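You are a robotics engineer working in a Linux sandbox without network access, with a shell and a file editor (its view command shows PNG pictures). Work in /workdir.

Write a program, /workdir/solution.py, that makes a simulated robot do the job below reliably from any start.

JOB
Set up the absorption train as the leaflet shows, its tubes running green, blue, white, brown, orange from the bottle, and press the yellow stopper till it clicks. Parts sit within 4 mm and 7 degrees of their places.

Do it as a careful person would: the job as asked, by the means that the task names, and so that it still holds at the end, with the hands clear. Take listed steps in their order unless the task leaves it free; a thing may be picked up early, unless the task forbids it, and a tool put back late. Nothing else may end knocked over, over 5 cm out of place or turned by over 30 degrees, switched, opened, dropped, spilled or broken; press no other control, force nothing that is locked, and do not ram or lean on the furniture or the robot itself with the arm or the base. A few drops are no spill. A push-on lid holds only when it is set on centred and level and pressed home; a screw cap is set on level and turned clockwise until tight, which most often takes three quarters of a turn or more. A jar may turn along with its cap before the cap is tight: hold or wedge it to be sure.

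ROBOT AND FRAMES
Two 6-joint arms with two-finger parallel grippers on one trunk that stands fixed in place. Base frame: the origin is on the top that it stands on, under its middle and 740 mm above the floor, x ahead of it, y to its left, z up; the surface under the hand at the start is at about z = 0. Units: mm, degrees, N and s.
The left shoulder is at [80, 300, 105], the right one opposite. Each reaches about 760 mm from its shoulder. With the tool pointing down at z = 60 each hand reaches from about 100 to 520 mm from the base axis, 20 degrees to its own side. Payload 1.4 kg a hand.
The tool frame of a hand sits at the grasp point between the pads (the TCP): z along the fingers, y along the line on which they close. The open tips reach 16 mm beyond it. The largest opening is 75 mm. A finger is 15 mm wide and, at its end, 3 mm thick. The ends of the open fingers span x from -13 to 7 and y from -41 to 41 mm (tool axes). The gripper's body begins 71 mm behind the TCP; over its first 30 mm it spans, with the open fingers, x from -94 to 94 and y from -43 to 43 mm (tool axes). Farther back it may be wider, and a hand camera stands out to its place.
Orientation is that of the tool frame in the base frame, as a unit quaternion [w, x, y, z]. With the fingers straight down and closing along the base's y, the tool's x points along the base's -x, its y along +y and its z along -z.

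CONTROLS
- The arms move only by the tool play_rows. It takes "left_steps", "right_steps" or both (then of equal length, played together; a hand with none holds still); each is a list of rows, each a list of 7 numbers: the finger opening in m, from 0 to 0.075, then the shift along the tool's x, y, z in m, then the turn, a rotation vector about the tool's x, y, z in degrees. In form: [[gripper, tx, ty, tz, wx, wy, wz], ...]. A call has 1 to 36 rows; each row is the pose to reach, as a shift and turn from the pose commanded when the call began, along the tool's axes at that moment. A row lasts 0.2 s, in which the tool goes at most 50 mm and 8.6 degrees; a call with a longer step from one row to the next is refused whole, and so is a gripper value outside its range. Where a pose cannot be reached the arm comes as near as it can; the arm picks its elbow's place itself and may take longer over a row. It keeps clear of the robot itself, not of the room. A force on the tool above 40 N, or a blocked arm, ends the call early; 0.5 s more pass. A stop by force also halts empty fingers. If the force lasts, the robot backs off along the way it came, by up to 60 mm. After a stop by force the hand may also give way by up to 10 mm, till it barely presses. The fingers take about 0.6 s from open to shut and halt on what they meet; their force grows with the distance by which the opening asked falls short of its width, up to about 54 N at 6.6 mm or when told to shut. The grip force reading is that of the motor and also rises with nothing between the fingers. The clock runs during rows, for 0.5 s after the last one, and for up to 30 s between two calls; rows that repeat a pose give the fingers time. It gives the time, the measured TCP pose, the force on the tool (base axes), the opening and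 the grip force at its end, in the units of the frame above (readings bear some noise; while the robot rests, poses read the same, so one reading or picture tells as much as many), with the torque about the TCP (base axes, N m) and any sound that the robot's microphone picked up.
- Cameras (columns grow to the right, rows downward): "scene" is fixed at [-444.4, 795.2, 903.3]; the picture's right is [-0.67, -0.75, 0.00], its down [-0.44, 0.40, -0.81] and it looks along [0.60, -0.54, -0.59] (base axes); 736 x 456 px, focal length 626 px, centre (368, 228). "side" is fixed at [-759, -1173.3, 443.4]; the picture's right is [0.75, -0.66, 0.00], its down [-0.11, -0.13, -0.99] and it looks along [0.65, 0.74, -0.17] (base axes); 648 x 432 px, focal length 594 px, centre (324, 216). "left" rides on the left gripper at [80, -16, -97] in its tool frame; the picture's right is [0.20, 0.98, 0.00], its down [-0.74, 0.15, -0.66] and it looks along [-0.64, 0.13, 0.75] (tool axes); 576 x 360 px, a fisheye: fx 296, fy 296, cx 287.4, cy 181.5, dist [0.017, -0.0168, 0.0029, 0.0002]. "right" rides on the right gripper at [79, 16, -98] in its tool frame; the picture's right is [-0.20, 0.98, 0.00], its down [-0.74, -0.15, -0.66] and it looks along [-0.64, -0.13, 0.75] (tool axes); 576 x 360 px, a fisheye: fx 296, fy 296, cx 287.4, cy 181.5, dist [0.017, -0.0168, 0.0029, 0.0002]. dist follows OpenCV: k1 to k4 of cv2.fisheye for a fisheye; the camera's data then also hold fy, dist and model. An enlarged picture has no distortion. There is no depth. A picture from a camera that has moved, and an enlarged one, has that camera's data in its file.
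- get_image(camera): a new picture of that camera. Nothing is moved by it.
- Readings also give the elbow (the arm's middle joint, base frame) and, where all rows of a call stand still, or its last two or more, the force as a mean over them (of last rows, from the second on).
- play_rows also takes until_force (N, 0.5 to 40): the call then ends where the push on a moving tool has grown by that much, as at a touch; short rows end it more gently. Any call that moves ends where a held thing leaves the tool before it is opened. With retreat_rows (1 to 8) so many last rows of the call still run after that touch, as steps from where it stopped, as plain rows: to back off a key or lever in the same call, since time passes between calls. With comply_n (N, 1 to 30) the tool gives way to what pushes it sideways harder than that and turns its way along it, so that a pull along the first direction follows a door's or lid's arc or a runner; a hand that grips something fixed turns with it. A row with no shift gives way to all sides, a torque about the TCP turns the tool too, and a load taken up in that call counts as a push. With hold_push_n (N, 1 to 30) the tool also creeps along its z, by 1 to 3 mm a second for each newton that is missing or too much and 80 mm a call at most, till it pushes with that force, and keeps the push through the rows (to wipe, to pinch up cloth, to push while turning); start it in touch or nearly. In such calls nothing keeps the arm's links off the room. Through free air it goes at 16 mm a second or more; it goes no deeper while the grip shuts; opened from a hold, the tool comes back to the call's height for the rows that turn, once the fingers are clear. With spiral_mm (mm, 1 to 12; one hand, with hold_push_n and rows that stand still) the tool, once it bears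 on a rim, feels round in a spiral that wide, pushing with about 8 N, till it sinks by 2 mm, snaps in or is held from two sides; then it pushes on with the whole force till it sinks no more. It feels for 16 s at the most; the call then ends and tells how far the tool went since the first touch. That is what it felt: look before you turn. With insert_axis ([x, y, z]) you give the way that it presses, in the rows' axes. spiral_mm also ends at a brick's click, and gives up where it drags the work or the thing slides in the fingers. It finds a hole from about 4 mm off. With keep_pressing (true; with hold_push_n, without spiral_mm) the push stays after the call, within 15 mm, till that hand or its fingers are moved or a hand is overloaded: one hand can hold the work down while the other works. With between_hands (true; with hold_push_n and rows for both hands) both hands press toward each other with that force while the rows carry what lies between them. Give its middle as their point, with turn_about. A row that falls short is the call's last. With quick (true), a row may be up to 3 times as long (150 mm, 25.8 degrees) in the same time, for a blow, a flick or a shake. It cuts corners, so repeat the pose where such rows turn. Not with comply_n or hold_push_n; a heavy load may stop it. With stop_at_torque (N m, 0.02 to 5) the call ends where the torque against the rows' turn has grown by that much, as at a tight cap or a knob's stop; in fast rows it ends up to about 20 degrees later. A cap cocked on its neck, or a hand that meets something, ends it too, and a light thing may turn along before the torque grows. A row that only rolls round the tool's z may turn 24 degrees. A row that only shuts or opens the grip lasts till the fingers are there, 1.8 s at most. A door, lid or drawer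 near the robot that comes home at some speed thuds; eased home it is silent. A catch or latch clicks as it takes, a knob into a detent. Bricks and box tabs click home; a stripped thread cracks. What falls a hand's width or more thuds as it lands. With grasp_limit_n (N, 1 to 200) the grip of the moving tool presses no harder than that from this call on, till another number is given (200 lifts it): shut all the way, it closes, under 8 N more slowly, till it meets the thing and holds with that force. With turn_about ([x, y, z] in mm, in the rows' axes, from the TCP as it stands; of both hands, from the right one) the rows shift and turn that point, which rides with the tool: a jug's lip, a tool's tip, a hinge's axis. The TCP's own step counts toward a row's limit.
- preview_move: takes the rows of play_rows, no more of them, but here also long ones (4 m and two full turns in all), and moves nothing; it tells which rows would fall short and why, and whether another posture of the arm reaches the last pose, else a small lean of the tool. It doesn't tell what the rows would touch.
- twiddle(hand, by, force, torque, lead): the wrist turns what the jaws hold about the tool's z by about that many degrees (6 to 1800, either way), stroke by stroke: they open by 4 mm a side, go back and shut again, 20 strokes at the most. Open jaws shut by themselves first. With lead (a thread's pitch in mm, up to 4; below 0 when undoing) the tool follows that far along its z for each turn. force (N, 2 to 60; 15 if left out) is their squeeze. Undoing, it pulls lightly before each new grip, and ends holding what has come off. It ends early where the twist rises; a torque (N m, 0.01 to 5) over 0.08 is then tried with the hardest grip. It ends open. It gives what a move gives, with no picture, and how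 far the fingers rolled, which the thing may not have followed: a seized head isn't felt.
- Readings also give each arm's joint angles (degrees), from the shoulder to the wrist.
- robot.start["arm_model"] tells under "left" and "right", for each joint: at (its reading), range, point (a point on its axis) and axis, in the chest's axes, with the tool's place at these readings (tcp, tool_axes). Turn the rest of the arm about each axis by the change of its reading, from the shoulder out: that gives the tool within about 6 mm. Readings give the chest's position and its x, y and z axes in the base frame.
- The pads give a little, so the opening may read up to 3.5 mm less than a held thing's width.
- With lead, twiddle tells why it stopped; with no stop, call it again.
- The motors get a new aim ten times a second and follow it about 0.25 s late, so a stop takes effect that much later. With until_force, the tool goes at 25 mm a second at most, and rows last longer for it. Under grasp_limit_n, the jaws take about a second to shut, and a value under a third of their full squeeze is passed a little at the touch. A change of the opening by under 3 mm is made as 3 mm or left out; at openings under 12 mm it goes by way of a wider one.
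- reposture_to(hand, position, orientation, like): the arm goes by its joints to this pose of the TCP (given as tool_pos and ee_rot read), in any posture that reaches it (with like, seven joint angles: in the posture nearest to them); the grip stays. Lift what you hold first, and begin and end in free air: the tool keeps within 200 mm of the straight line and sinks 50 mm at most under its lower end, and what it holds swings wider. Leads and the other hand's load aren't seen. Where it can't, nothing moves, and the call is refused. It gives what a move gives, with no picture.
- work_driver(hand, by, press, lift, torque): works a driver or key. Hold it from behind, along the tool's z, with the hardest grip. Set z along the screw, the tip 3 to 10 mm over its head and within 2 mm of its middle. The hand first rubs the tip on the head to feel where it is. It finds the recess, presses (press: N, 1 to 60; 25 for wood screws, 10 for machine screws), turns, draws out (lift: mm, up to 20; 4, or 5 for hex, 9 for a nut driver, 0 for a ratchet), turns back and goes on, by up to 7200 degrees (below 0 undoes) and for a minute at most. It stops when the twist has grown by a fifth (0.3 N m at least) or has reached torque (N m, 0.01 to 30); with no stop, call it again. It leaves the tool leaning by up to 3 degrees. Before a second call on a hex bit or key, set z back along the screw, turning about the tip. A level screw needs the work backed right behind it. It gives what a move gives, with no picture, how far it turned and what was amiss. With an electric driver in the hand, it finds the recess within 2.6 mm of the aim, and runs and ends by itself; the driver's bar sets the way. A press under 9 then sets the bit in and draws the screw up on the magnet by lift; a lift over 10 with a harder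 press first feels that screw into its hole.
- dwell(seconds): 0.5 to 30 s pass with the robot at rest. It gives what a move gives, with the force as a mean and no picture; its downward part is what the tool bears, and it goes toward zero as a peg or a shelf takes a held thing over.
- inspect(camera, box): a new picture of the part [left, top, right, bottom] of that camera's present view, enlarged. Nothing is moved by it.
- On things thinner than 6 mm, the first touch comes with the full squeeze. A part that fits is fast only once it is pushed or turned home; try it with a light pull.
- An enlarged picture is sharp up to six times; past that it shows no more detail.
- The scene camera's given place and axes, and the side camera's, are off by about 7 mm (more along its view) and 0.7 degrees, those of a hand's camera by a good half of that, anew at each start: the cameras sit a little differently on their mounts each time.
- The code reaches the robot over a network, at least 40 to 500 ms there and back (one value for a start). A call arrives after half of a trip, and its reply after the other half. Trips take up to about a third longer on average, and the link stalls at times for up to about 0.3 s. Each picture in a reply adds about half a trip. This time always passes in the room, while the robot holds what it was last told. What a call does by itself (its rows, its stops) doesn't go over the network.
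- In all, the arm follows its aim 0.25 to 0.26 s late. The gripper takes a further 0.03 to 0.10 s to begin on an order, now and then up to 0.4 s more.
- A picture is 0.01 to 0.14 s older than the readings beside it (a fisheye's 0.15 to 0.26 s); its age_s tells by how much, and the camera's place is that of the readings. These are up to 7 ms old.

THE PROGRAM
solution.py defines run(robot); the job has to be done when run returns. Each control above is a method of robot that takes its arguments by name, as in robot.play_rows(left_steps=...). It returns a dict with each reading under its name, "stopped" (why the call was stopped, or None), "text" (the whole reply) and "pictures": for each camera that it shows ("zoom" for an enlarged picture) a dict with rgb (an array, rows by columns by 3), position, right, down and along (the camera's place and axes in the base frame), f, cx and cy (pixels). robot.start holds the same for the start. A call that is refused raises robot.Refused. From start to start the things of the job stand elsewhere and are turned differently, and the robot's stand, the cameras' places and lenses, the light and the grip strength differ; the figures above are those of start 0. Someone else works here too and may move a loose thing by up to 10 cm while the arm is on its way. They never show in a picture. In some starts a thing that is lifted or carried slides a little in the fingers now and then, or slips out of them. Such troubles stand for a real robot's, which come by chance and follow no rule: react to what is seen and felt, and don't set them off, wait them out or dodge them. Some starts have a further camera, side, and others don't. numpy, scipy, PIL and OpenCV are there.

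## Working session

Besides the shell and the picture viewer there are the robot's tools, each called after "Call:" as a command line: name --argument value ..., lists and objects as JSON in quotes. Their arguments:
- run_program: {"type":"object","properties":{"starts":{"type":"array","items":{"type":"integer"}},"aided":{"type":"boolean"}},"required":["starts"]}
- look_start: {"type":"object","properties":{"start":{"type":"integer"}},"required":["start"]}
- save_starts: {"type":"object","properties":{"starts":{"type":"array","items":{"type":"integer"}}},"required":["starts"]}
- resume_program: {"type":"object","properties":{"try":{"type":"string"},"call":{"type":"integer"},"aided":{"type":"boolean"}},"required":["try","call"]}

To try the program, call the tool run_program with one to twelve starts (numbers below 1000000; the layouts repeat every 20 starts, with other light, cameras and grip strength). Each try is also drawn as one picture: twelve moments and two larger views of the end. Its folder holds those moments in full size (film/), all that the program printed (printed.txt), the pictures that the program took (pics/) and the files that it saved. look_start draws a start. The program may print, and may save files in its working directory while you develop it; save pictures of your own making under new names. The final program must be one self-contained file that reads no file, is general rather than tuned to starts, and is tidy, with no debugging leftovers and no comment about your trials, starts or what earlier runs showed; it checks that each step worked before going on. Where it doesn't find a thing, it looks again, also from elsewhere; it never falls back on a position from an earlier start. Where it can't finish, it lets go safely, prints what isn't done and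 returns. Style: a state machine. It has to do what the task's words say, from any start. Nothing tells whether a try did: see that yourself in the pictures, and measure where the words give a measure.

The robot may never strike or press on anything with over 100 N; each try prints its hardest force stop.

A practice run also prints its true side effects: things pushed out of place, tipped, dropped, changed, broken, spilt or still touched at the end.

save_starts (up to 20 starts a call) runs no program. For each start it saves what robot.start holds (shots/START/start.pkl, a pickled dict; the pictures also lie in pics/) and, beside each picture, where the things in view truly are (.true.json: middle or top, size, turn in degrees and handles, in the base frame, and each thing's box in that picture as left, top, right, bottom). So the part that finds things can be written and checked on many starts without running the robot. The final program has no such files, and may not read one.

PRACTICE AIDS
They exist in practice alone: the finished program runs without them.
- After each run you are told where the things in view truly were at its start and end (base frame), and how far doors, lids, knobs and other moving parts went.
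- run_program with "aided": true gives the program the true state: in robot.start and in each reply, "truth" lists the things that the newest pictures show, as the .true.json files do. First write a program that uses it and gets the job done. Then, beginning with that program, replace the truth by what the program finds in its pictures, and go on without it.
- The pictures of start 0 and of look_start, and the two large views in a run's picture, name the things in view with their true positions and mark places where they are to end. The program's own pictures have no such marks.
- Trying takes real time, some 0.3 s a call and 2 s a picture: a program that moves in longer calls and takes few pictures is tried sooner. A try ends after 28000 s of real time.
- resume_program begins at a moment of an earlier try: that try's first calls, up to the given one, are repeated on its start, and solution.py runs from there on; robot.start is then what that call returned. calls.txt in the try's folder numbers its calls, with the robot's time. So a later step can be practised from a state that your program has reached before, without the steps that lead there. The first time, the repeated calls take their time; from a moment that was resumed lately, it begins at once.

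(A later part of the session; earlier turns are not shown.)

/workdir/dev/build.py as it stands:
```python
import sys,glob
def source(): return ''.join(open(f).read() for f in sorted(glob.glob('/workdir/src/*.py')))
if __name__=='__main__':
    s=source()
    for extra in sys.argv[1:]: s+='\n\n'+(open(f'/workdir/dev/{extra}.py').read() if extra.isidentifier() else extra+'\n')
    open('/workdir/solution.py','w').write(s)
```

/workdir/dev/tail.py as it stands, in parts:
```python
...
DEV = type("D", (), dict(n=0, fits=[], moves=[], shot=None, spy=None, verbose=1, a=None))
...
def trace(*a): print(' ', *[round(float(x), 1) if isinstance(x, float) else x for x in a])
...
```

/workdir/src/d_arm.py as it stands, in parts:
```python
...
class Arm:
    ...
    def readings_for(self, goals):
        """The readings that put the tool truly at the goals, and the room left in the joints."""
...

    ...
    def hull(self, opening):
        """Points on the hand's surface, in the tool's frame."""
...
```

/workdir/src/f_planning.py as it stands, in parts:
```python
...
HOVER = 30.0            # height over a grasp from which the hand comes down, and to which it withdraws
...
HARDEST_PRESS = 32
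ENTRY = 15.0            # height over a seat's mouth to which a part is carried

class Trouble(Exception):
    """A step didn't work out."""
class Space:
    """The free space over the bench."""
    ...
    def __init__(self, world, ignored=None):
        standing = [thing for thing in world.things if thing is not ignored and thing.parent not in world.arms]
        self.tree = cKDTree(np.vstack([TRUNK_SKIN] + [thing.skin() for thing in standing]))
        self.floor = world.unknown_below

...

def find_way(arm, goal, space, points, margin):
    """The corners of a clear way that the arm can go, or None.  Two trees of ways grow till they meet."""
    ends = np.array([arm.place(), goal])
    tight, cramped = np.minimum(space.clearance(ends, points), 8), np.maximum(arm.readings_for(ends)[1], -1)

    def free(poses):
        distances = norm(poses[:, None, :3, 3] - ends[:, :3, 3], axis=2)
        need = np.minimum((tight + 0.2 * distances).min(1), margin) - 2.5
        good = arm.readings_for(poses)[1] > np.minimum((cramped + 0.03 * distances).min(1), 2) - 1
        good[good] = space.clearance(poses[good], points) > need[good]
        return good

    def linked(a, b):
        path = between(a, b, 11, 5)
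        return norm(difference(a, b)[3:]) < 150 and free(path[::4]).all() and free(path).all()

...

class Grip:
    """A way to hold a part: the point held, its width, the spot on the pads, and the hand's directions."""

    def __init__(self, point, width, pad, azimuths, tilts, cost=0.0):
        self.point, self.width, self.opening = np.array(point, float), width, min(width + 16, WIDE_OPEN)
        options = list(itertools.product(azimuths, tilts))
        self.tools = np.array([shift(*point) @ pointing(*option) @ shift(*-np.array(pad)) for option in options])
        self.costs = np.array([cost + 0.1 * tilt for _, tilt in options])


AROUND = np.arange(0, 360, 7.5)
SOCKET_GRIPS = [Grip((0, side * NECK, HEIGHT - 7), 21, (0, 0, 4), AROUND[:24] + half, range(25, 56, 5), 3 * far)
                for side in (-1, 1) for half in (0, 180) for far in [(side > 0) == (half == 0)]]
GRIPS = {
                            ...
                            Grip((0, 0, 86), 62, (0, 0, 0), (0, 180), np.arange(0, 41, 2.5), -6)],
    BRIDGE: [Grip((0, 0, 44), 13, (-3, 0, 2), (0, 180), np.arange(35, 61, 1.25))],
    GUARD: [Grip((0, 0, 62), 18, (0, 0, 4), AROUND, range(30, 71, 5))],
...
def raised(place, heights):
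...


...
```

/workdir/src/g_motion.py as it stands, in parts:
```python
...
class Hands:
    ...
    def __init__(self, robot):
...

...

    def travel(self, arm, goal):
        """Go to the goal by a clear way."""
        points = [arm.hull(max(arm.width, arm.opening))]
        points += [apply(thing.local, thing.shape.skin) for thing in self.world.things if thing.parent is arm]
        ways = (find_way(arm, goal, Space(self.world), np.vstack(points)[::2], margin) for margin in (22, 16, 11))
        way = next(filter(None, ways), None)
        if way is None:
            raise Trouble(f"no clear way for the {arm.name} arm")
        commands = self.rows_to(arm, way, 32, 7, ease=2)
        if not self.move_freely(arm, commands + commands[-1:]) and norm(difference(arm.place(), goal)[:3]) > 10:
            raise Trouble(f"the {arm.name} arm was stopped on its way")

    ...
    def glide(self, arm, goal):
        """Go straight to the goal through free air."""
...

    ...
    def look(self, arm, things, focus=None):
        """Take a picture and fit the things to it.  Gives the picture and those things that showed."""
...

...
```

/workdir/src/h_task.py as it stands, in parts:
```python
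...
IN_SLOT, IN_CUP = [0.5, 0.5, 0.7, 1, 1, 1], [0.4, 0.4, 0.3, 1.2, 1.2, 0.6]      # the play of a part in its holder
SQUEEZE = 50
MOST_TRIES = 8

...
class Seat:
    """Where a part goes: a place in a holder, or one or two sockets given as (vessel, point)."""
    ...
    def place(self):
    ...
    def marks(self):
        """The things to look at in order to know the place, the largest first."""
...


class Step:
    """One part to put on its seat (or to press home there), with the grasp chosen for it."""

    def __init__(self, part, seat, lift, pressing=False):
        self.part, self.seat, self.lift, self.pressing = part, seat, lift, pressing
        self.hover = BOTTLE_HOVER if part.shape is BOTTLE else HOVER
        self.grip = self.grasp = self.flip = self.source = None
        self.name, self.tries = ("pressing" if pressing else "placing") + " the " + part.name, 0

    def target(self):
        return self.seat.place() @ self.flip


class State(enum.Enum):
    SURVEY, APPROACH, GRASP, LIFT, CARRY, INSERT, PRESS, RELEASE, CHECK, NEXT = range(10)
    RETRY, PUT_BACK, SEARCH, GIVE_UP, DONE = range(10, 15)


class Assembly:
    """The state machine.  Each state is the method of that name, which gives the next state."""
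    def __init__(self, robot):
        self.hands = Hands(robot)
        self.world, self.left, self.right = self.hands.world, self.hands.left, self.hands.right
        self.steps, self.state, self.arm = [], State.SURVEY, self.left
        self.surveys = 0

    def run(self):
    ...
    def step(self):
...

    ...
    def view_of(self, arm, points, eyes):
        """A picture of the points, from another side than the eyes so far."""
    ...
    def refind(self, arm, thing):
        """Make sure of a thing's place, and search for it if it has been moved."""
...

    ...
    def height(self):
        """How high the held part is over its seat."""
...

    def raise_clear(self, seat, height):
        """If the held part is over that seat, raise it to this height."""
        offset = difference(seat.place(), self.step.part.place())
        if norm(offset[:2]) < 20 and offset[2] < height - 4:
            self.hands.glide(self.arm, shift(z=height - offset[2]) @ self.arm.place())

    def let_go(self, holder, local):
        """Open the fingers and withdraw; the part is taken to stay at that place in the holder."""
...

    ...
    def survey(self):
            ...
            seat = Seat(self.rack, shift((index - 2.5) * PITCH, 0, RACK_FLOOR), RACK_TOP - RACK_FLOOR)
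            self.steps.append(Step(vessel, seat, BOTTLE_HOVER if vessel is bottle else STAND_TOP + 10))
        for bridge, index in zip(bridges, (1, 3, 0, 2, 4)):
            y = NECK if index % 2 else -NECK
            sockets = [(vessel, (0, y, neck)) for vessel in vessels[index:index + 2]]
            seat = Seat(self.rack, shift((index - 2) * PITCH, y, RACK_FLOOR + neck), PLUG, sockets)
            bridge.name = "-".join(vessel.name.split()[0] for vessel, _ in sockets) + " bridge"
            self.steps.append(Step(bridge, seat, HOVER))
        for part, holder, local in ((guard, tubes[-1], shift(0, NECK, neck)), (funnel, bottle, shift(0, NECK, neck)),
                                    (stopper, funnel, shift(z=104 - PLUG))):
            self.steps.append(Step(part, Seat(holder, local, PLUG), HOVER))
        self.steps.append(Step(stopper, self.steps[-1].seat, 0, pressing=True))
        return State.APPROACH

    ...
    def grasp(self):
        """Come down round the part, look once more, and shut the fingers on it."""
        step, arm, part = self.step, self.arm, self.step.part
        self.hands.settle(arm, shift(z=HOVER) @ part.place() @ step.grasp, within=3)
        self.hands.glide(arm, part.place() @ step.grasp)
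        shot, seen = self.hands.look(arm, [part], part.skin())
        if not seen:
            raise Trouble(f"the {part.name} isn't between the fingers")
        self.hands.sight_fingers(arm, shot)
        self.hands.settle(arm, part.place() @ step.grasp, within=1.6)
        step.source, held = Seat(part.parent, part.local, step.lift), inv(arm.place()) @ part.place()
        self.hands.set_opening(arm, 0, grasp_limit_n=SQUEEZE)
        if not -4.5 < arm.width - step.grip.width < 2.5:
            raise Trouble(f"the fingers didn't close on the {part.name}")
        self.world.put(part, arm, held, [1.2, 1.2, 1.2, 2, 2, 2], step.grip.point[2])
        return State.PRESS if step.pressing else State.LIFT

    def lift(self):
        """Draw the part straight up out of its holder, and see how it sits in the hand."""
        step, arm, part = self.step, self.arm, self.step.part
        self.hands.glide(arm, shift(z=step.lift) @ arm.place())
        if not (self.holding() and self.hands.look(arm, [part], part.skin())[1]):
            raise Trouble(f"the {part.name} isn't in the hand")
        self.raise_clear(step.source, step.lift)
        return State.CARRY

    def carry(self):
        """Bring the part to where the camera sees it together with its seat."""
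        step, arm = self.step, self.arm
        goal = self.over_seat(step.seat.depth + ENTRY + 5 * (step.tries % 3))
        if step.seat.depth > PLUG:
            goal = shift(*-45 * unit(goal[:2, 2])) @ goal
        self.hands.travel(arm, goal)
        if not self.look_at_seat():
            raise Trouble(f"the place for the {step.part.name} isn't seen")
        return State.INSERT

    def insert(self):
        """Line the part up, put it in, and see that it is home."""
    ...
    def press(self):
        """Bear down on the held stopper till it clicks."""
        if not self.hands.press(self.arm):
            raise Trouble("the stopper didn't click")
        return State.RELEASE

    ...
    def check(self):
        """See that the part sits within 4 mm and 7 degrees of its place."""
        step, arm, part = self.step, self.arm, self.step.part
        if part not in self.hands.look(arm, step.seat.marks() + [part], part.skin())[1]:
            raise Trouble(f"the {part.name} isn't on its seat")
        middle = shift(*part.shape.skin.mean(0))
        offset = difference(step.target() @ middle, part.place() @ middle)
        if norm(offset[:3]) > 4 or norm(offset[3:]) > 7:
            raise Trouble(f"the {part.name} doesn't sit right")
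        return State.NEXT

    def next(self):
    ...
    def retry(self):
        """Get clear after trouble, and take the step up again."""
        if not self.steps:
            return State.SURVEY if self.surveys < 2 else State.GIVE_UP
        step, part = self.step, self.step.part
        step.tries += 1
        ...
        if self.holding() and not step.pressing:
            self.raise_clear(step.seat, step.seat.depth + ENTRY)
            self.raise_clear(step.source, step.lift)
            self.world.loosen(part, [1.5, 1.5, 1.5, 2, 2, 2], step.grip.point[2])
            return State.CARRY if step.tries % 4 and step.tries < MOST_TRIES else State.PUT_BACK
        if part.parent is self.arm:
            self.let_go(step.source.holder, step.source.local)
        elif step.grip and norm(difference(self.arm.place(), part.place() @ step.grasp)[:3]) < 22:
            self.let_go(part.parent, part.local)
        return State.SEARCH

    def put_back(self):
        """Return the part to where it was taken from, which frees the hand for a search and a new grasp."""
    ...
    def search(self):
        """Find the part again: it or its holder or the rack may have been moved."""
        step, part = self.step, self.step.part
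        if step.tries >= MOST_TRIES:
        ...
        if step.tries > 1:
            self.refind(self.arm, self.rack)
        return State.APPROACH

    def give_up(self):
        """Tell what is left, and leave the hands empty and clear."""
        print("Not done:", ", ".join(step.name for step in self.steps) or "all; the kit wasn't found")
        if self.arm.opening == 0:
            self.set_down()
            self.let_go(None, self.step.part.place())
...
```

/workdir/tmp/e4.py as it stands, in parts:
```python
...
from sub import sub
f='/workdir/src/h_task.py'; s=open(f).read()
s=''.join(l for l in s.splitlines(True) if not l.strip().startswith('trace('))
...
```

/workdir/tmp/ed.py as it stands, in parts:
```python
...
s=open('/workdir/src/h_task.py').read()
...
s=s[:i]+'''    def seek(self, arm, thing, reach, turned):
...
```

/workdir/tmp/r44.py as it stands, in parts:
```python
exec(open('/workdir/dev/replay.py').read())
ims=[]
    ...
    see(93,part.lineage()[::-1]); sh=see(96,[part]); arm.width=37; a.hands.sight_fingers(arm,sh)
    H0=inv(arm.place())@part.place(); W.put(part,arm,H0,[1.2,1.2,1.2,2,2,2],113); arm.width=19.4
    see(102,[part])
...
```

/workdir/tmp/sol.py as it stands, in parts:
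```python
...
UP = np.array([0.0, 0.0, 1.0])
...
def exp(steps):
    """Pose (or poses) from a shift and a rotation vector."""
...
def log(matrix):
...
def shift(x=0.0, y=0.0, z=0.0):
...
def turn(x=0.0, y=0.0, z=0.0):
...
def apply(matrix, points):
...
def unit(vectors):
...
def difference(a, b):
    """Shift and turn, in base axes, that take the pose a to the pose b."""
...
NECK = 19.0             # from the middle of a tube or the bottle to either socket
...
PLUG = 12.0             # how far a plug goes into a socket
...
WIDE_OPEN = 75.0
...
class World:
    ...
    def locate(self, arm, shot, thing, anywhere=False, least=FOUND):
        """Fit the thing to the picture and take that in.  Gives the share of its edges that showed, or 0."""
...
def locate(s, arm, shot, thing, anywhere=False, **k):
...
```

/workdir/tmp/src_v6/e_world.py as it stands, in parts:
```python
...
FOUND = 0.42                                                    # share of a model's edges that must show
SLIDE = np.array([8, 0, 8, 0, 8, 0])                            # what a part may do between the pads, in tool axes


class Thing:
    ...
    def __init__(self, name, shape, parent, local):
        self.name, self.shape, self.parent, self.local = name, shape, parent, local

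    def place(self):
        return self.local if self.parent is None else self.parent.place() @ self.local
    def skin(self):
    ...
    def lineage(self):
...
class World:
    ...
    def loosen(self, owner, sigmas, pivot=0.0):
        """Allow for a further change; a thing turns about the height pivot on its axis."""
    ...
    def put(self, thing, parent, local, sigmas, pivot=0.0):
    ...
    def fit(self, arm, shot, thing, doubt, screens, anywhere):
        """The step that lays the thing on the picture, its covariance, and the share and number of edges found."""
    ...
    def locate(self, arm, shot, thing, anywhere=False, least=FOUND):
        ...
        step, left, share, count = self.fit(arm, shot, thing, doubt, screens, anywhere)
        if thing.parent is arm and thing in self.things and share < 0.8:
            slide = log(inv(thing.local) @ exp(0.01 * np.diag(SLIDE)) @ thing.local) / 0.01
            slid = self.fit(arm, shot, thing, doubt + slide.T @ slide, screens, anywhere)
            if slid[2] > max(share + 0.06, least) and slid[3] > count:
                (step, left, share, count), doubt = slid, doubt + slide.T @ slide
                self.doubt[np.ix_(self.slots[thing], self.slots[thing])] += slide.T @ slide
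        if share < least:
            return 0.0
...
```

```bash
cd /workdir && cat > dev/sub.py <<'E'
def sub(f,a,b,n=1):
    f='/workdir/src/'+f; s=open(f).read(); assert s.count(a)>=1,(f,a); assert s.count(a)==n,(f,a,s.count(a)); open(f,'w').write(s.replace(a,b))
E
python3 - <<'E'
import sys; sys.path.insert(0,'/workdir/dev')
from sub import sub
# --- planning
sub('f_planning.py','''        standing = [thing for thing in world.things if thing is not ignored and thing.parent not in world.arms]
''','''        standing = [thing for thing in world.things if {ignored, *world.arms}.isdisjoint(thing.lineage())]
''')
sub('f_planning.py','''ENTRY = 15.0 ''','''CLEAR = 12.0            # a gap that the arms' errors don't close
ENTRY = 15.0 ''')
sub('f_planning.py','''def find_way(arm, goal, space, points, margin):
    """The corners of a clear way that the arm can go, or None.  Two trees of ways grow till they meet."""
    ends = np.array([arm.place(), goal])
    tight, cramped = np.minimum(space.clearance(ends, points), 8), np.maximum(arm.readings_for(ends)[1], -1)
''','''def find_way(arm, goal, space, points, margin):
    """The corners of a clear way that the arm can go, or None.  Two trees of ways grow till they meet.

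    Near its ends the way may keep less than the margin; a wider margin also has to be gained more steeply.
    """
    ends = np.array([arm.place(), goal])
    tight, cramped = np.minimum(space.clearance(ends, points), 0.55 * margin), np.maximum(arm.readings_for(ends)[1], -1)
''')
sub('f_planning.py','''need = np.minimum((tight + 0.2 * distances).min(1), margin) - 2.5''','''need = np.minimum((tight + (margin / 35) ** 2 * distances).min(1), margin) - 2.5''')
sub('f_planning.py','''    def __init__(self, point, width, pad, azimuths, tilts, cost=0.0):
        self.point, self.width, self.opening = np.array(point, float), width, min(width + 16, WIDE_OPEN)
''','''    def __init__(self, point, width, pad, azimuths, tilts, cost=0.0, axis=UP):
        self.point, self.width, self.opening = np.array(point, float), width, min(width + 16, WIDE_OPEN)
        self.roll = shift(*point) @ turn(*0.01 * ROLL * np.array(axis)) @ shift(*-self.point)
''')
sub('f_planning.py','''        self.costs = np.array([cost + 0.1 * tilt for _, tilt in options])
''','''        self.costs = np.array([cost + 0.1 * tilt for _, tilt in options])

    def slides(self, held):
        """What the part, held so, may do between the pads: steps in its own frame of one standard deviation each."""
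        return log(np.array([*inv(held) @ exp(0.01 * np.diag(SLIDE)) @ held, self.roll])) / 0.01
''')
sub('f_planning.py','''np.arange(35, 61, 1.25))]''','''np.arange(35, 61, 1.25), axis=(1, 0, 0))]''')
sub('f_planning.py','''class Grip:
    """A way to hold a part: the point held, its width, the spot on the pads, and the hand's directions."""
''','''SLIDE = np.array([8, 0, 8, 0, 8, 0])    # how far a part may slide along the pads, in tool axes
ROLL = 9.0                              # and roll between them, about the axis of what is held


class Grip:
    """A way to hold a part: the point held, its width, the spot on the pads, and the hand's directions."""
''')
# --- world
sub('e_world.py','''SLIDE = np.array([8, 0, 8, 0, 8, 0])                            # what a part may do between the pads, in tool axes
''','')
sub('e_world.py','''        self.name, self.shape, self.parent, self.local = name, shape, parent, local
''','''        self.name, self.shape, self.parent, self.local = name, shape, parent, local
        self.slides = None      # what it may do between the pads while it is held
''')
sub('e_world.py','''        if thing.parent is arm and thing in self.things and share < 0.8:
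            slide = log(inv(thing.local) @ exp(0.01 * np.diag(SLIDE)) @ thing.local) / 0.01
            slid = self.fit(arm, shot, thing, doubt + slide.T @ slide, screens, anywhere)
            if slid[2] > max(share + 0.06, least) and slid[3] > count:
                (step, left, share, count), doubt = slid, doubt + slide.T @ slide
                self.doubt[np.ix_(self.slots[thing], self.slots[thing])] += slide.T @ slide
''','''        if thing.parent is arm and thing in self.things and share < 0.8:
            sliding = thing.slides.T @ thing.slides
            slid = self.fit(arm, shot, thing, doubt + sliding, screens, anywhere)
            if slid[2] > max(share + 0.06, least) and slid[3] > count:
                (step, left, share, count), doubt = slid, doubt + sliding
                self.doubt[np.ix_(self.slots[thing], self.slots[thing])] += sliding
''')
# --- motion
sub('g_motion.py','''    def travel(self, arm, goal):
        """Go to the goal by a clear way."""
        points = [arm.hull(max(arm.width, arm.opening))]
        points += [apply(thing.local, thing.shape.skin) for thing in self.world.things if thing.parent is arm]
        ways = (find_way(arm, goal, Space(self.world), np.vstack(points)[::2], margin) for margin in (22, 16, 11))
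''','''    def riders(self, arm):
        """Points on the hand and on what it holds, in the tool's frame."""
        held = [apply(inv(arm.place()), thing.skin()) for thing in self.world.things if arm in thing.lineage()]
        return np.vstack([arm.hull(max(arm.width, arm.opening))] + held)[::2]

    def first_clear(self, arm, tools):
        """The index of the first tool pose that is in reach and clear of everything, or else of the clearest."""
        clearance = Space(self.world).clearance(tools, self.riders(arm))
        return np.where(arm.readings_for(tools)[1] > -1, np.minimum(clearance, CLEAR), -np.inf).argmax()

    def get_clear(self, arm):
        """Raise the hand as far as it takes for it and what it holds to be clear of everything."""
        tools = raised(arm.place(), range(0, 101, 10))
        index = self.first_clear(arm, tools)
        if index:
            self.glide(arm, tools[index])

    def travel(self, arm, goal):
        """Go to the goal by a clear way."""
        ways = (find_way(arm, goal, Space(self.world), self.riders(arm), margin) for margin in (22, 16, 11))
''')
# --- task
sub('h_task.py','''    def raise_clear(self, seat, height):
        """If the held part is over that seat, raise it to this height."""
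        offset = difference(seat.place(), self.step.part.place())
        if norm(offset[:2]) < 20 and offset[2] < height - 4:
            self.hands.glide(self.arm, shift(z=height - offset[2]) @ self.arm.place())

''','')
sub('h_task.py','''        self.raise_clear(step.source, step.lift)
        return State.CARRY

''','''        self.hands.get_clear(arm)
        return State.CARRY

''')
sub('h_task.py','''        if step.seat.depth > PLUG:
            goal = shift(*-45 * unit(goal[:2, 2])) @ goal
        self.hands.travel(arm, goal)
''','''        if step.seat.depth > PLUG:
            goals = np.array([shift(*-back * unit(goal[:2, 2])) @ goal for back in (45, 30, 15, 0)])
            goal = goals[self.hands.first_clear(arm, goals)]
        self.hands.travel(arm, goal)
''')
sub('h_task.py','''        self.world.put(part, arm, held, [1.2, 1.2, 1.2, 2, 2, 2], step.grip.point[2])
''','''        self.world.put(part, arm, held, [1.2, 1.2, 1.2, 2, 2, 2], step.grip.point[2])
        part.slides = step.grip.slides(held)
''')
sub('h_task.py','''            self.raise_clear(step.seat, step.seat.depth + ENTRY)
            self.raise_clear(step.source, step.lift)
            self.world.loosen(part, [1.5, 1.5, 1.5, 2, 2, 2], step.grip.point[2])
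            return''','''            self.world.loosen(part, [1.5, 1.5, 1.5, 2, 2, 2], step.grip.point[2])
            self.hands.look(self.arm, [part], part.skin())
            self.hands.get_clear(self.arm)
            return''')
sub('h_task.py','''            self.let_go(part.parent, part.local)
        return State.SEARCH
''','''            self.let_go(part.parent, part.local)
        self.hands.get_clear(self.arm)
        return State.SEARCH
''')
E
sed -i 's/W.put(part,arm,H0,\[1.2,1.2,1.2,2,2,2\],113);/W.put(part,arm,H0,[1.2,1.2,1.2,2,2,2],113); part.slides=st.grip.slides(H0);/' tmp/r51.py tmp/r44.py; python3 tmp/r51.py; python3 tmp/r44.py
```

```text
182 [0.94 0.9 ] in hand  to seat [100.59 250.83 -13.1   -0.13   0.81  -4.38]
185 [0.74] in hand  to seat [100.54 250.86 -13.1   -0.14   0.83  -4.37]
190 [0.82] in hand [-1.3  -0.34  2.89 -0.24  0.37  0.18] to seat [ 99.65 249.73  47.49  -0.56   1.08  -4.  ]
194 [0.66 0.73] in hand [-5.67 -2.07  2.84 -0.18  0.22 10.77] to seat [-37.87  28.74  78.34  -0.51   0.24  10.43]
197 [0.72 0.75] in hand [-5.45 -1.61  3.03  0.1   0.09 10.88] to seat [-5.34  7.56 75.16  0.83  0.6  11.18]
203 [0.66 0.73] in hand [-5.58 -1.94  2.97 -0.05  0.16 10.88] to seat [-37.21  27.54  85.7   -0.13   0.19  11.47]
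207 [0.74 0.73] in hand [-5.56 -1.83  2.94 -0.01  0.21 10.78] to seat [-2.71  5.54 74.97  0.12  0.04 12.57]
213 [0.68 0.75] in hand [-5.59 -1.82  2.8  -0.07  0.28 10.74] to seat [-36.83  25.68  88.2   -0.18  -0.01  12.11]
216 [0.74 0.71] in hand [-5.54 -1.9   2.84 -0.1   0.22 10.79] to seat [-1.26  6.86 76.    0.49 -0.   12.5 ]
102 [0.8] in hand [ 0.68 -0.37  1.15  0.21 -0.5   1.38] to seat [ 80.91 201.84  46.93  -1.46   1.72   2.73] 0.6s
106 [0.83 0.75] in hand [ 1.01 -0.35  1.2   0.31 -0.74  1.6 ] to seat [-15.4   31.44  88.35  -2.2   -1.83   0.21] 0.3s
109 [0.79 0.67] in hand [-31.06 -18.35   4.44  -8.5   15.31  -1.58] to seat [-15.25  31.94  88.74  15.23   7.81  -3.04] 0.3s
109 [0.79 0.67] in hand [-31.09 -18.38   4.45  -8.52  15.33  -1.63] to seat [-15.28  32.    88.82  15.26   7.82  -3.09] 0.3s
109 [0.79 0.67] in hand [-31.19 -18.46   4.51  -8.53  15.33  -1.65] to seat [-15.36  32.1   88.87  15.26   7.83  -3.11] 0.3s
109 [0.79 0.67] in hand [-31.11 -18.39   4.46  -8.52  15.34  -1.67] to seat [-15.31  31.99  88.79  15.26   7.83  -3.13] 0.3s
```

```bash
cd /workdir && python3 - <<'E'
import sys; sys.path.insert(0,'/workdir/dev')
from sub import sub
sub('h_task.py','''    """One part to put on its seat (or to press home there), with the grasp chosen for it."""

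    def __init__(self, part, seat, lift, pressing=False):
        self.part, self.seat, self.lift, self.pressing = part, seat, lift, pressing
''','''    """One part to put on its seat (or to press home there), with the grasp chosen for it.

    If the seat is on a part that may be knocked askew, base is the step that placed that part.
    """

    def __init__(self, part, seat, lift, base=None, pressing=False):
        self.part, self.seat, self.lift, self.pressing = part, seat, lift, pressing
        self.base = base
''')
sub('h_task.py','''        return self.seat.place() @ self.flip

''','''        return self.seat.place() @ self.flip

    def sits_right(self):
        """Whether the part is within 4 mm and 7 degrees of its place."""
        middle = shift(*self.part.shape.skin.mean(0))
        offset = difference(self.target() @ middle, self.part.place() @ middle)
        return norm(offset[:3]) <= 4 and norm(offset[3:]) <= 7

''')
sub('h_task.py','''        self.surveys = 0
''','''        self.surveys, self.clicked = 0, False
''')
sub('h_task.py','''        for part, holder, local in ((guard, tubes[-1], shift(0, NECK, neck)), (funnel, bottle, shift(0, NECK, neck)),
                                    (stopper, funnel, shift(z=104 - PLUG))):
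            self.steps.append(Step(part, Seat(holder, local, PLUG), HOVER))
        self.steps.append(Step(stopper, self.steps[-1].seat, 0, pressing=True))
''','''        for part, vessel in ((guard, tubes[-1]), (funnel, bottle)):
            self.steps.append(Step(part, Seat(vessel, shift(0, NECK, neck), PLUG), HOVER))
        seat, base = Seat(funnel, shift(z=104 - PLUG), PLUG), self.steps[-1]
        self.steps += [Step(stopper, seat, HOVER, base), Step(stopper, seat, 0, base, pressing=True)]
''')
sub('h_task.py','''        if not self.hands.press(self.arm):
''','''        self.clicked = self.clicked or self.hands.press(self.arm)
        if not self.clicked:
''')
sub('h_task.py','''        """See that the part sits within 4 mm and 7 degrees of its place."""
        step, arm, part = self.step, self.arm, self.step.part
        if part not in self.hands.look(arm, step.seat.marks() + [part], part.skin())[1]:
            raise Trouble(f"the {part.name} isn't on its seat")
        middle = shift(*part.shape.skin.mean(0))
        offset = difference(step.target() @ middle, part.place() @ middle)
        if norm(offset[:3]) > 4 or norm(offset[3:]) > 7:
            raise Trouble(f"the {part.name} doesn't sit right")
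        return State.NEXT
''','''        """See that the part sits right, and that its base still does."""
        step = self.step
        seen = self.hands.look(self.arm, step.seat.marks() + [step.part], step.part.skin())[1]
        for each in filter(None, (step.base, step)):
            if each.part not in seen or not each.sits_right():
                raise Trouble(f"the {each.part.name} doesn't sit right")
        return State.NEXT
''')
sub('h_task.py','''        """Find the part again: it or its holder or the rack may have been moved."""
''','''        """Find the part again: it or its holder or the rack may have been moved, and what is plugged in may lean."""
''')
sub('h_task.py','''            self.refind(self.arm, self.rack)
        return State.APPROACH
''','''            self.refind(self.arm, self.rack)
        for plugged in [each.part for each in (step.base, step) if each and each.seat.depth == PLUG]:
            self.world.loosen(plugged, ASKEW, PLUG)
            self.world.locate(self.arm, self.view_of(self.arm, plugged.skin(), []), plugged, least=0.55)
        if step.base and not step.base.sits_right():
            self.steps.insert(0, step.base)
        return State.APPROACH
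''')
sub('h_task.py','''SQUEEZE = 50
''','''ASKEW = [0.5, 0.5, 1, 6, 6, 0]                                                  # and of a plug that has been knocked
SQUEEZE = 50
''')
E
python3 dev/dry.py 2>&1 | tail -22
```

```text
 0 b:l   2> -2 t13 c-7 | g:r  90> 88 t35 c10 | f:r  60> 58 t50 c12 | s:r  60> 58 t58 c10 | s:l -47>-47 t35 c17
 1 b:l   1> -4 t13 c-7 | g:r -88> 86 t38 c11 | f:r  62> 56 t50 c12 | s:r  62> 56 t58 c11 | s:l -49>-49 t35 c17
 2 b:l  -3> -2 t13 c-7 | g:r  90> 88 t35 c 9 | f:r  68> 66 t50 c10 | s:r  68> 66 t55 c 9 | s:l -32>-32 t33 c17
 3 b:l  -4> -3 t13 c-7 | g:r -90> 87 t35 c10 | f:r  60> 57 t45 c 9 | s:r  68> 65 t55 c 7 | s:l -48>-48 t40 c19
 4 b:l   2>  0 t13 c-7 | g:r -90> 90 t35 c10 | f:r  60> 60 t45 c 8 | s:r  68> 68 t53 c 7 | s:l -67>-67 t48 c19
 5 b:l   0> -2 t10 c-7 | g:r -90> 88 t35 c10 | f:r  60> 58 t40 c 4 | s:r  68> 66 t48 c 7 | s:l -47>-47 t35 c18
 6 b:l   2> -4 t13 c-7 | f:l -60>-64 t40 c 6 | s:l -52>-56 t48 c 7 | s:l -49>-49 t45 c17
 7 b:l  -2> -6 t13 c-7 | f:l -37>-43 t30 c 5 | s:l -22>-29 t45 c 6 | s:l -43>-43 t50 c17
 8 b:l -88>-86 t 5 c 3 | o:l -50>-49 t35 c11 | g:r -90> 94 t35 c12 | b:r  90> 94 t35 c 9 | f:r  45> 49 t30 c 3 | s:r  52> 56 t38 c 6 | s:l -49>-49 t35 c18
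 9 b:l   0> -1 t10 c-8 | b:r  88> 89 t55 c 8 | f:l -47>-46 t40 c 6 | s:l -47>-46 t45 c 6 | s:l  -8> -8 t33 c15
10 b:l   3>  4 t13 c-7 | g:r  90> 94 t35 c 9 | f:r  75> 79 t50 c11 | s:r  60> 64 t55 c 8 | s:l -33>-33 t33 c17
11 b:l   0>  4 t15 c-7 | f:l -37>-33 t30 c 5 | s:l -22>-19 t45 c 6 | s:l -34>-34 t58 c18
12 b:l   1>  0 t10 c-7 | f:l -37>-37 t45 c10 | s:l -60>-60 t53 c 7 | s:l -45>-45 t40 c16
13 b:l   0>  2 t13 c-7 | g:r  90> 92 t35 c 9 | f:r  60> 62 t45 c10 | s:r  60> 62 t55 c 7 | s:l -43>-43 t33 c17
14 b:l   3> -2 t13 c-7 | g:r -90> 88 t38 c12 | f:r  68> 66 t50 c12 | s:r  60> 58 t58 c12 | s:l -47>-47 t35 c17
15 b:l   2>  6 t13 c-7 | g:r -90> 96 t39 c11 | f:r  60> 66 t50 c11 | s:r  60> 66 t55 c 9 | s:l -32>-32 t33 c17
16 b:l  -1> -2 t10 c-7 | b:r  90> 88 t56 c13 | f:l -45>-47 t40 c 6 | s:l -37>-39 t45 c 7 | s:l  -9> -9 t35 c16
17 b:l  -3>  4 t 8 c-6 | g:r -90> 94 t35 c10 | f:r  60> 64 t40 c 4 | s:r  60> 64 t45 c 7 | s:l -56>-56 t35 c18
18 b:l   0>  0 t13 c-7 | g:r  90> 90 t35 c 9 | f:r  60> 60 t50 c10 | s:r  60> 60 t55 c 8 | s:l -37>-37 t33 c17
19 b:l  -1>  1 t13 c-7 | f:r  68> 68 t50 c10 | s:r  61> 61 t55 c10 | s:l -36>-36 t35 c18
```

```bash
cd /workdir && cat >> dev/tail.py <<'E'
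_fw = find_way
def find_way(arm, goal, space, points, margin):
    t = time.process_time(); r = _fw(arm, goal, space, points, margin)
    if DEV.spy is not None: trace("way", margin, r and len(r), "%.1fs" % (time.process_time() - t), space.clearance(np.array([arm.place(), goal]), points))
    return r
E
python3 dev/build.py tail && python3 -c "import ast;ast.parse(open('solution.py').read())"
```

```text
(no output)
```

Call:
run_program --starts '[54,55,57,58,59,61]'

```text
start 54: the program ran to its end; ended at 959 s after 505 calls; force stops 0; side effects: none; picture: runs/047_start54/film.png
truly, at the start (base frame, mm): absorption rack middle [315.0, 74.0, 41.0], turned -92.0 degrees; two-necked bottle middle [282.0, 384.0, 64.0], turned -87.0 degrees; green absorption tube middle [405.0, 343.0, 63.0], turned -87.0 degrees; blue absorption tube middle [399.0, 481.0, 63.0], turned -87.0 degrees; white absorption tube middle [407.0, 297.0, 63.0], turned -87.0 degrees; brown absorption tube middle [401.0, 435.0, 63.0], turned -87.0 degrees; orange absorption tube middle [403.0, 389.0, 63.0], turned -87.0 degrees; glass bridge middle [270.0, -202.0, 30.0], turned -90.0 degrees; glass bridge middle [270.0, -318.0, 30.0], turned -90.0 degrees; glass bridge middle [330.0, -202.0, 30.0], turned -90.0 degrees; glass bridge middle [330.0, -318.0, 30.0], turned -90.0 degrees; glass bridge middle [390.0, -202.0, 30.0], turned -90.0 degrees; guard tube middle [450.0, -310.0, 49.0], turned -90.0 degrees; dropping funnel middle [450.0, -210.0, 57.0], turned -90.0 degrees; funnel stopper middle [390.0, -318.0, 21.0], turned 90.0 degrees; bridge tray middle [355.0, -260.0, 9.0], turned -90.0 degrees
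truly, at the end (base frame, mm): absorption rack middle [315.0, 74.0, 41.0], turned -92.0 degrees; two-necked bottle middle [320.0, 198.0, 77.0], turned -92.0 degrees; green absorption tube middle [318.0, 149.0, 76.0], turned -92.0 degrees; blue absorption tube middle [316.0, 99.0, 76.0], turned -92.0 degrees; white absorption tube middle [315.0, 49.0, 76.0], turned -92.0 degrees; brown absorption tube middle [313.0, -1.0, 76.0], turned -92.0 degrees; orange absorption tube middle [312.0, -51.0, 76.0], turned -92.0 degrees; glass bridge middle [300.0, 174.0, 150.0], turned -92.0 degrees; glass bridge middle [336.0, 123.0, 150.0], turned 88.0 degrees; glass bridge middle [296.0, 74.0, 150.0], turned -91.0 degrees; glass bridge middle [334.0, 23.0, 150.0], turned -92.0 degrees; glass bridge middle [294.0, -25.0, 150.0], turned -91.0 degrees; guard tube middle [332.0, -50.0, 169.0], turned -93.0 degrees; dropping funnel middle [339.0, 198.0, 177.0], turned -95.0 degrees; funnel stopper middle [339.0, 198.0, 233.0], turned 88.0 degrees; absorption tube tray middle [352.0, 387.0, 27.0], turned -87.0 degrees
[498] PRESS {'heard': 'snap'}
[505] real 106.824678854

start 55: the program ran to its end; ended at 700 s after 494 calls; force stops 0; side effects: none; picture: runs/047_start55/film.png
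truly, at the start (base frame, mm): absorption rack middle [312.0, 63.0, 41.0], turned -84.0 degrees; two-necked bottle middle [271.0, 372.0, 64.0], turned -88.0 degrees; green absorption tube middle [394.0, 331.0, 63.0], turned -88.0 degrees; blue absorption tube middle [389.0, 468.0, 63.0], turned -88.0 degrees; white absorption tube middle [395.0, 285.0, 63.0], turned -88.0 degrees; brown absorption tube middle [391.0, 422.0, 63.0], turned -88.0 degrees; orange absorption tube middle [392.0, 376.0, 63.0], turned -88.0 degrees; glass bridge middle [270.0, -202.0, 30.0], turned -90.0 degrees; glass bridge middle [270.0, -318.0, 30.0], turned -90.0 degrees; glass bridge middle [330.0, -202.0, 30.0], turned -90.0 degrees; glass bridge middle [330.0, -318.0, 30.0], turned -90.0 degrees; glass bridge middle [390.0, -202.0, 30.0], turned -90.0 degrees; guard tube middle [450.0, -310.0, 49.0], turned -90.0 degrees; dropping funnel middle [450.0, -210.0, 57.0], turned -90.0 degrees; funnel stopper middle [390.0, -318.0, 21.0], turned 90.0 degrees; bridge tray middle [355.0, -260.0, 9.0], turned -90.0 degrees
truly, at the end (base frame, mm): absorption rack middle [312.0, 63.0, 41.0], turned -84.0 degrees; two-necked bottle middle [300.0, 188.0, 77.0], turned -85.0 degrees; green absorption tube middle [305.0, 138.0, 76.0], turned -85.0 degrees; blue absorption tube middle [309.0, 88.0, 76.0], turned -85.0 degrees; white absorption tube middle [314.0, 38.0, 76.0], turned -85.0 degrees; brown absorption tube middle [319.0, -11.0, 76.0], turned -84.0 degrees; orange absorption tube middle [324.0, -61.0, 76.0], turned -84.0 degrees; glass bridge middle [283.0, 161.0, 150.0], turned -84.0 degrees; glass bridge middle [326.0, 114.0, 150.0], turned 95.0 degrees; glass bridge middle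 [293.0, 61.0, 150.0], turned -85.0 degrees; glass bridge middle [335.0, 16.0, 150.0], turned -84.0 degrees; glass bridge middle [303.0, -37.0, 150.0], turned -82.0 degrees; guard tube middle [344.0, -58.0, 169.0], turned -86.0 degrees; dropping funnel middle [319.0, 189.0, 177.0], turned -84.0 degrees; funnel stopper middle [319.0, 189.0, 233.0], turned 99.0 degrees; absorption tube tray middle [341.0, 375.0, 27.0], turned -88.0 degrees
[487] PRESS {'heard': 'snap'}
[494] real 94.848997774

start 57: the program ran to its end; ended at 734 s after 477 calls; force stops 0; side effects: none; picture: runs/047_start57/film.png
truly, at the start (base frame, mm): absorption rack middle [264.0, 3.0, 41.0], turned -86.0 degrees; two-necked bottle middle [216.0, 336.0, 64.0], turned -93.0 degrees; green absorption tube middle [336.0, 283.0, 63.0], turned -92.0 degrees; blue absorption tube middle [342.0, 422.0, 63.0], turned -93.0 degrees; white absorption tube middle [334.0, 236.0, 63.0], turned -93.0 degrees; brown absorption tube middle [340.0, 376.0, 63.0], turned -93.0 degrees; orange absorption tube middle [338.0, 331.0, 63.0], turned -93.0 degrees; glass bridge middle [220.0, -252.0, 30.0], turned -90.0 degrees; glass bridge middle [220.0, -368.0, 30.0], turned -90.0 degrees; glass bridge middle [280.0, -252.0, 30.0], turned -90.0 degrees; glass bridge middle [280.0, -368.0, 30.0], turned -90.0 degrees; glass bridge middle [340.0, -252.0, 30.0], turned -90.0 degrees; guard tube middle [400.0, -360.0, 49.0], turned -90.0 degrees; dropping funnel middle [400.0, -260.0, 57.0], turned -90.0 degrees; funnel stopper middle [340.0, -368.0, 21.0], turned 90.0 degrees; absorption tube tray middle [287.0, 332.0, 27.0], turned -93.0 degrees
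truly, at the end (base frame, mm): absorption rack middle [264.0, 3.0, 41.0], turned -86.0 degrees; two-necked bottle middle [255.0, 128.0, 77.0], turned -86.0 degrees; green absorption tube middle [259.0, 78.0, 76.0], turned -86.0 degrees; blue absorption tube middle [262.0, 28.0, 76.0], turned -86.0 degrees; white absorption tube middle [266.0, -21.0, 76.0], turned -86.0 degrees; brown absorption tube middle [270.0, -71.0, 76.0], turned -86.0 degrees; orange absorption tube middle [274.0, -121.0, 76.0], turned -86.0 degrees; glass bridge middle [238.0, 102.0, 150.0], turned -85.0 degrees; glass bridge middle [280.0, 55.0, 150.0], turned 94.0 degrees; glass bridge middle [245.0, 3.0, 150.0], turned -85.0 degrees; glass bridge middle [287.0, -44.0, 150.0], turned 94.0 degrees; glass bridge middle [253.0, -96.0, 151.0], turned -84.0 degrees; guard tube middle [294.0, -118.0, 169.0], turned -86.0 degrees; dropping funnel middle [275.0, 130.0, 177.0], turned -84.0 degrees; funnel stopper middle [275.0, 130.0, 233.0], turned 95.0 degrees; absorption tube tray middle [287.0, 332.0, 27.0], turned -93.0 degrees
[470] PRESS {'heard': 'snap'}
[477] real 92.572290757

start 58: the program ran to its end; ended at 934 s after 504 calls; force stops 0; side effects: none; picture: runs/047_start58/film.png
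truly, at the start (base frame, mm): absorption rack middle [301.0, 57.0, 41.0], turned -90.0 degrees; two-necked bottle middle [285.0, 380.0, 64.0], turned -90.0 degrees; green absorption tube middle [406.0, 334.0, 63.0], turned -90.0 degrees; blue absorption tube middle [406.0, 472.0, 63.0], turned -90.0 degrees; white absorption tube middle [406.0, 288.0, 63.0], turned -90.0 degrees; brown absorption tube middle [406.0, 426.0, 63.0], turned -90.0 degrees; orange absorption tube middle [406.0, 380.0, 63.0], turned -90.0 degrees; glass bridge middle [270.0, -202.0, 30.0], turned -90.0 degrees; glass bridge middle [270.0, -318.0, 30.0], turned -90.0 degrees; glass bridge middle [330.0, -202.0, 30.0], turned -90.0 degrees; glass bridge middle [330.0, -318.0, 30.0], turned -90.0 degrees; glass bridge middle [390.0, -202.0, 30.0], turned -90.0 degrees; guard tube middle [450.0, -310.0, 49.0], turned -90.0 degrees; dropping funnel middle [450.0, -210.0, 57.0], turned -90.0 degrees; funnel stopper middle [390.0, -318.0, 21.0], turned 90.0 degrees; bridge tray middle [355.0, -260.0, 9.0], turned -90.0 degrees
truly, at the end (base frame, mm): absorption rack middle [301.0, 57.0, 41.0], turned -90.0 degrees; two-necked bottle middle [301.0, 182.0, 77.0], turned -90.0 degrees; green absorption tube middle [301.0, 132.0, 76.0], turned -90.0 degrees; blue absorption tube middle [301.0, 82.0, 76.0], turned -90.0 degrees; white absorption tube middle [301.0, 32.0, 76.0], turned -90.0 degrees; brown absorption tube middle [301.0, -18.0, 76.0], turned -90.0 degrees; orange absorption tube middle [301.0, -68.0, 76.0], turned -90.0 degrees; glass bridge middle [281.0, 157.0, 150.0], turned -91.0 degrees; glass bridge middle [320.0, 108.0, 151.0], turned -89.0 degrees; glass bridge middle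 [282.0, 58.0, 150.0], turned -89.0 degrees; glass bridge middle [320.0, 8.0, 150.0], turned -91.0 degrees; glass bridge middle [281.0, -42.0, 150.0], turned -89.0 degrees; guard tube middle [321.0, -65.0, 169.0], turned -92.0 degrees; dropping funnel middle [320.0, 182.0, 177.0], turned -94.0 degrees; funnel stopper middle [320.0, 182.0, 233.0], turned 90.0 degrees; absorption tube tray middle [355.0, 380.0, 27.0], turned -90.0 degrees
[497] PRESS {'heard': 'snap'}
[504] real 104.122098847

start 59: the program ran to its end; ended at 794 s after 514 calls; force stops 0; side effects: none; picture: runs/047_start59/film.png
truly, at the start (base frame, mm): absorption rack middle [297.0, 73.0, 41.0], turned -89.0 degrees; two-necked bottle middle [270.0, 395.0, 64.0], turned -91.0 degrees; green absorption tube middle [391.0, 348.0, 63.0], turned -91.0 degrees; blue absorption tube middle [392.0, 486.0, 63.0], turned -91.0 degrees; white absorption tube middle [390.0, 302.0, 63.0], turned -91.0 degrees; brown absorption tube middle [392.0, 440.0, 63.0], turned -91.0 degrees; orange absorption tube middle [391.0, 394.0, 63.0], turned -91.0 degrees; glass bridge middle [265.0, -178.0, 30.0], turned -89.0 degrees; glass bridge middle [266.0, -294.0, 30.0], turned -89.0 degrees; glass bridge middle [325.0, -177.0, 30.0], turned -89.0 degrees; glass bridge middle [326.0, -293.0, 30.0], turned -89.0 degrees; glass bridge middle [385.0, -176.0, 30.0], turned -89.0 degrees; guard tube middle [446.0, -284.0, 49.0], turned -89.0 degrees; dropping funnel middle [445.0, -184.0, 57.0], turned -89.0 degrees; funnel stopper middle [386.0, -292.0, 21.0], turned 91.0 degrees; bridge tray middle [350.0, -235.0, 9.0], turned -89.0 degrees
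truly, at the end (base frame, mm): absorption rack middle [297.0, 73.0, 41.0], turned -89.0 degrees; two-necked bottle middle [294.0, 198.0, 77.0], turned -89.0 degrees; green absorption tube middle [295.0, 148.0, 76.0], turned -89.0 degrees; blue absorption tube middle [296.0, 98.0, 76.0], turned -89.0 degrees; white absorption tube middle [297.0, 48.0, 76.0], turned -89.0 degrees; brown absorption tube middle [298.0, -2.0, 76.0], turned -89.0 degrees; orange absorption tube middle [300.0, -51.0, 76.0], turned -89.0 degrees; glass bridge middle [276.0, 173.0, 150.0], turned -89.0 degrees; glass bridge middle [315.0, 124.0, 150.0], turned -89.0 degrees; glass bridge middle [277.0, 73.0, 150.0], turned -89.0 degrees; glass bridge middle [317.0, 24.0, 150.0], turned -89.0 degrees; glass bridge middle [280.0, -26.0, 150.0], turned -89.0 degrees; guard tube middle [319.0, -50.0, 169.0], turned -90.0 degrees; dropping funnel middle [314.0, 198.0, 177.0], turned -90.0 degrees; funnel stopper middle [314.0, 198.0, 233.0], turned 89.0 degrees; absorption tube tray middle [340.0, 395.0, 27.0], turned -91.0 degrees
[507] PRESS {'heard': 'snap'}
[514] real 100.846185409

start 61: the program ran to its end; ended at 740 s after 516 calls; force stops 0; side effects: none; picture: runs/047_start61/film.png
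truly, at the start (base frame, mm): absorption rack middle [318.0, 67.0, 41.0], turned -94.0 degrees; two-necked bottle middle [283.0, 376.0, 64.0], turned -89.0 degrees; green absorption tube middle [404.0, 332.0, 63.0], turned -89.0 degrees; blue absorption tube middle [403.0, 470.0, 63.0], turned -89.0 degrees; white absorption tube middle [405.0, 286.0, 63.0], turned -89.0 degrees; brown absorption tube middle [403.0, 423.0, 63.0], turned -89.0 degrees; orange absorption tube middle [404.0, 378.0, 63.0], turned -89.0 degrees; glass bridge middle [264.0, -199.0, 30.0], turned -88.0 degrees; glass bridge middle [268.0, -315.0, 30.0], turned -88.0 degrees; glass bridge middle [324.0, -198.0, 30.0], turned -88.0 degrees; glass bridge middle [328.0, -313.0, 30.0], turned -88.0 degrees; glass bridge middle [384.0, -196.0, 30.0], turned -88.0 degrees; guard tube middle [447.0, -302.0, 49.0], turned -88.0 degrees; dropping funnel middle [444.0, -202.0, 57.0], turned -88.0 degrees; funnel stopper middle [388.0, -312.0, 21.0], turned 92.0 degrees; bridge tray middle [351.0, -255.0, 9.0], turned -88.0 degrees
truly, at the end (base frame, mm): absorption rack middle [318.0, 67.0, 41.0], turned -94.0 degrees; two-necked bottle middle [327.0, 192.0, 77.0], turned -94.0 degrees; green absorption tube middle [323.0, 141.0, 76.0], turned -94.0 degrees; blue absorption tube middle [319.0, 92.0, 76.0], turned -94.0 degrees; white absorption tube middle [317.0, 42.0, 76.0], turned -94.0 degrees; brown absorption tube middle [313.0, -8.0, 76.0], turned -94.0 degrees; orange absorption tube middle [310.0, -58.0, 76.0], turned -94.0 degrees; glass bridge middle [306.0, 168.0, 150.0], turned -95.0 degrees; glass bridge middle [340.0, 115.0, 150.0], turned 87.0 degrees; glass bridge middle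 [299.0, 69.0, 150.0], turned -93.0 degrees; glass bridge middle [335.0, 16.0, 150.0], turned -93.0 degrees; glass bridge middle [294.0, -31.0, 151.0], turned -95.0 degrees; guard tube middle [329.0, -57.0, 169.0], turned -97.0 degrees; dropping funnel middle [346.0, 191.0, 177.0], turned -92.0 degrees; funnel stopper middle [346.0, 191.0, 233.0], turned 87.0 degrees; absorption tube tray middle [353.0, 377.0, 27.0], turned -89.0 degrees
[208] LIFT {'stopped': 'stopped in row 5 (left hand): the held thing left the tool; the commanded pose is now the measured one'}
[208] lift: the orange tube isn't in the hand
[509] PRESS {'heard': 'snap'}
[516] real 90.594205931
```

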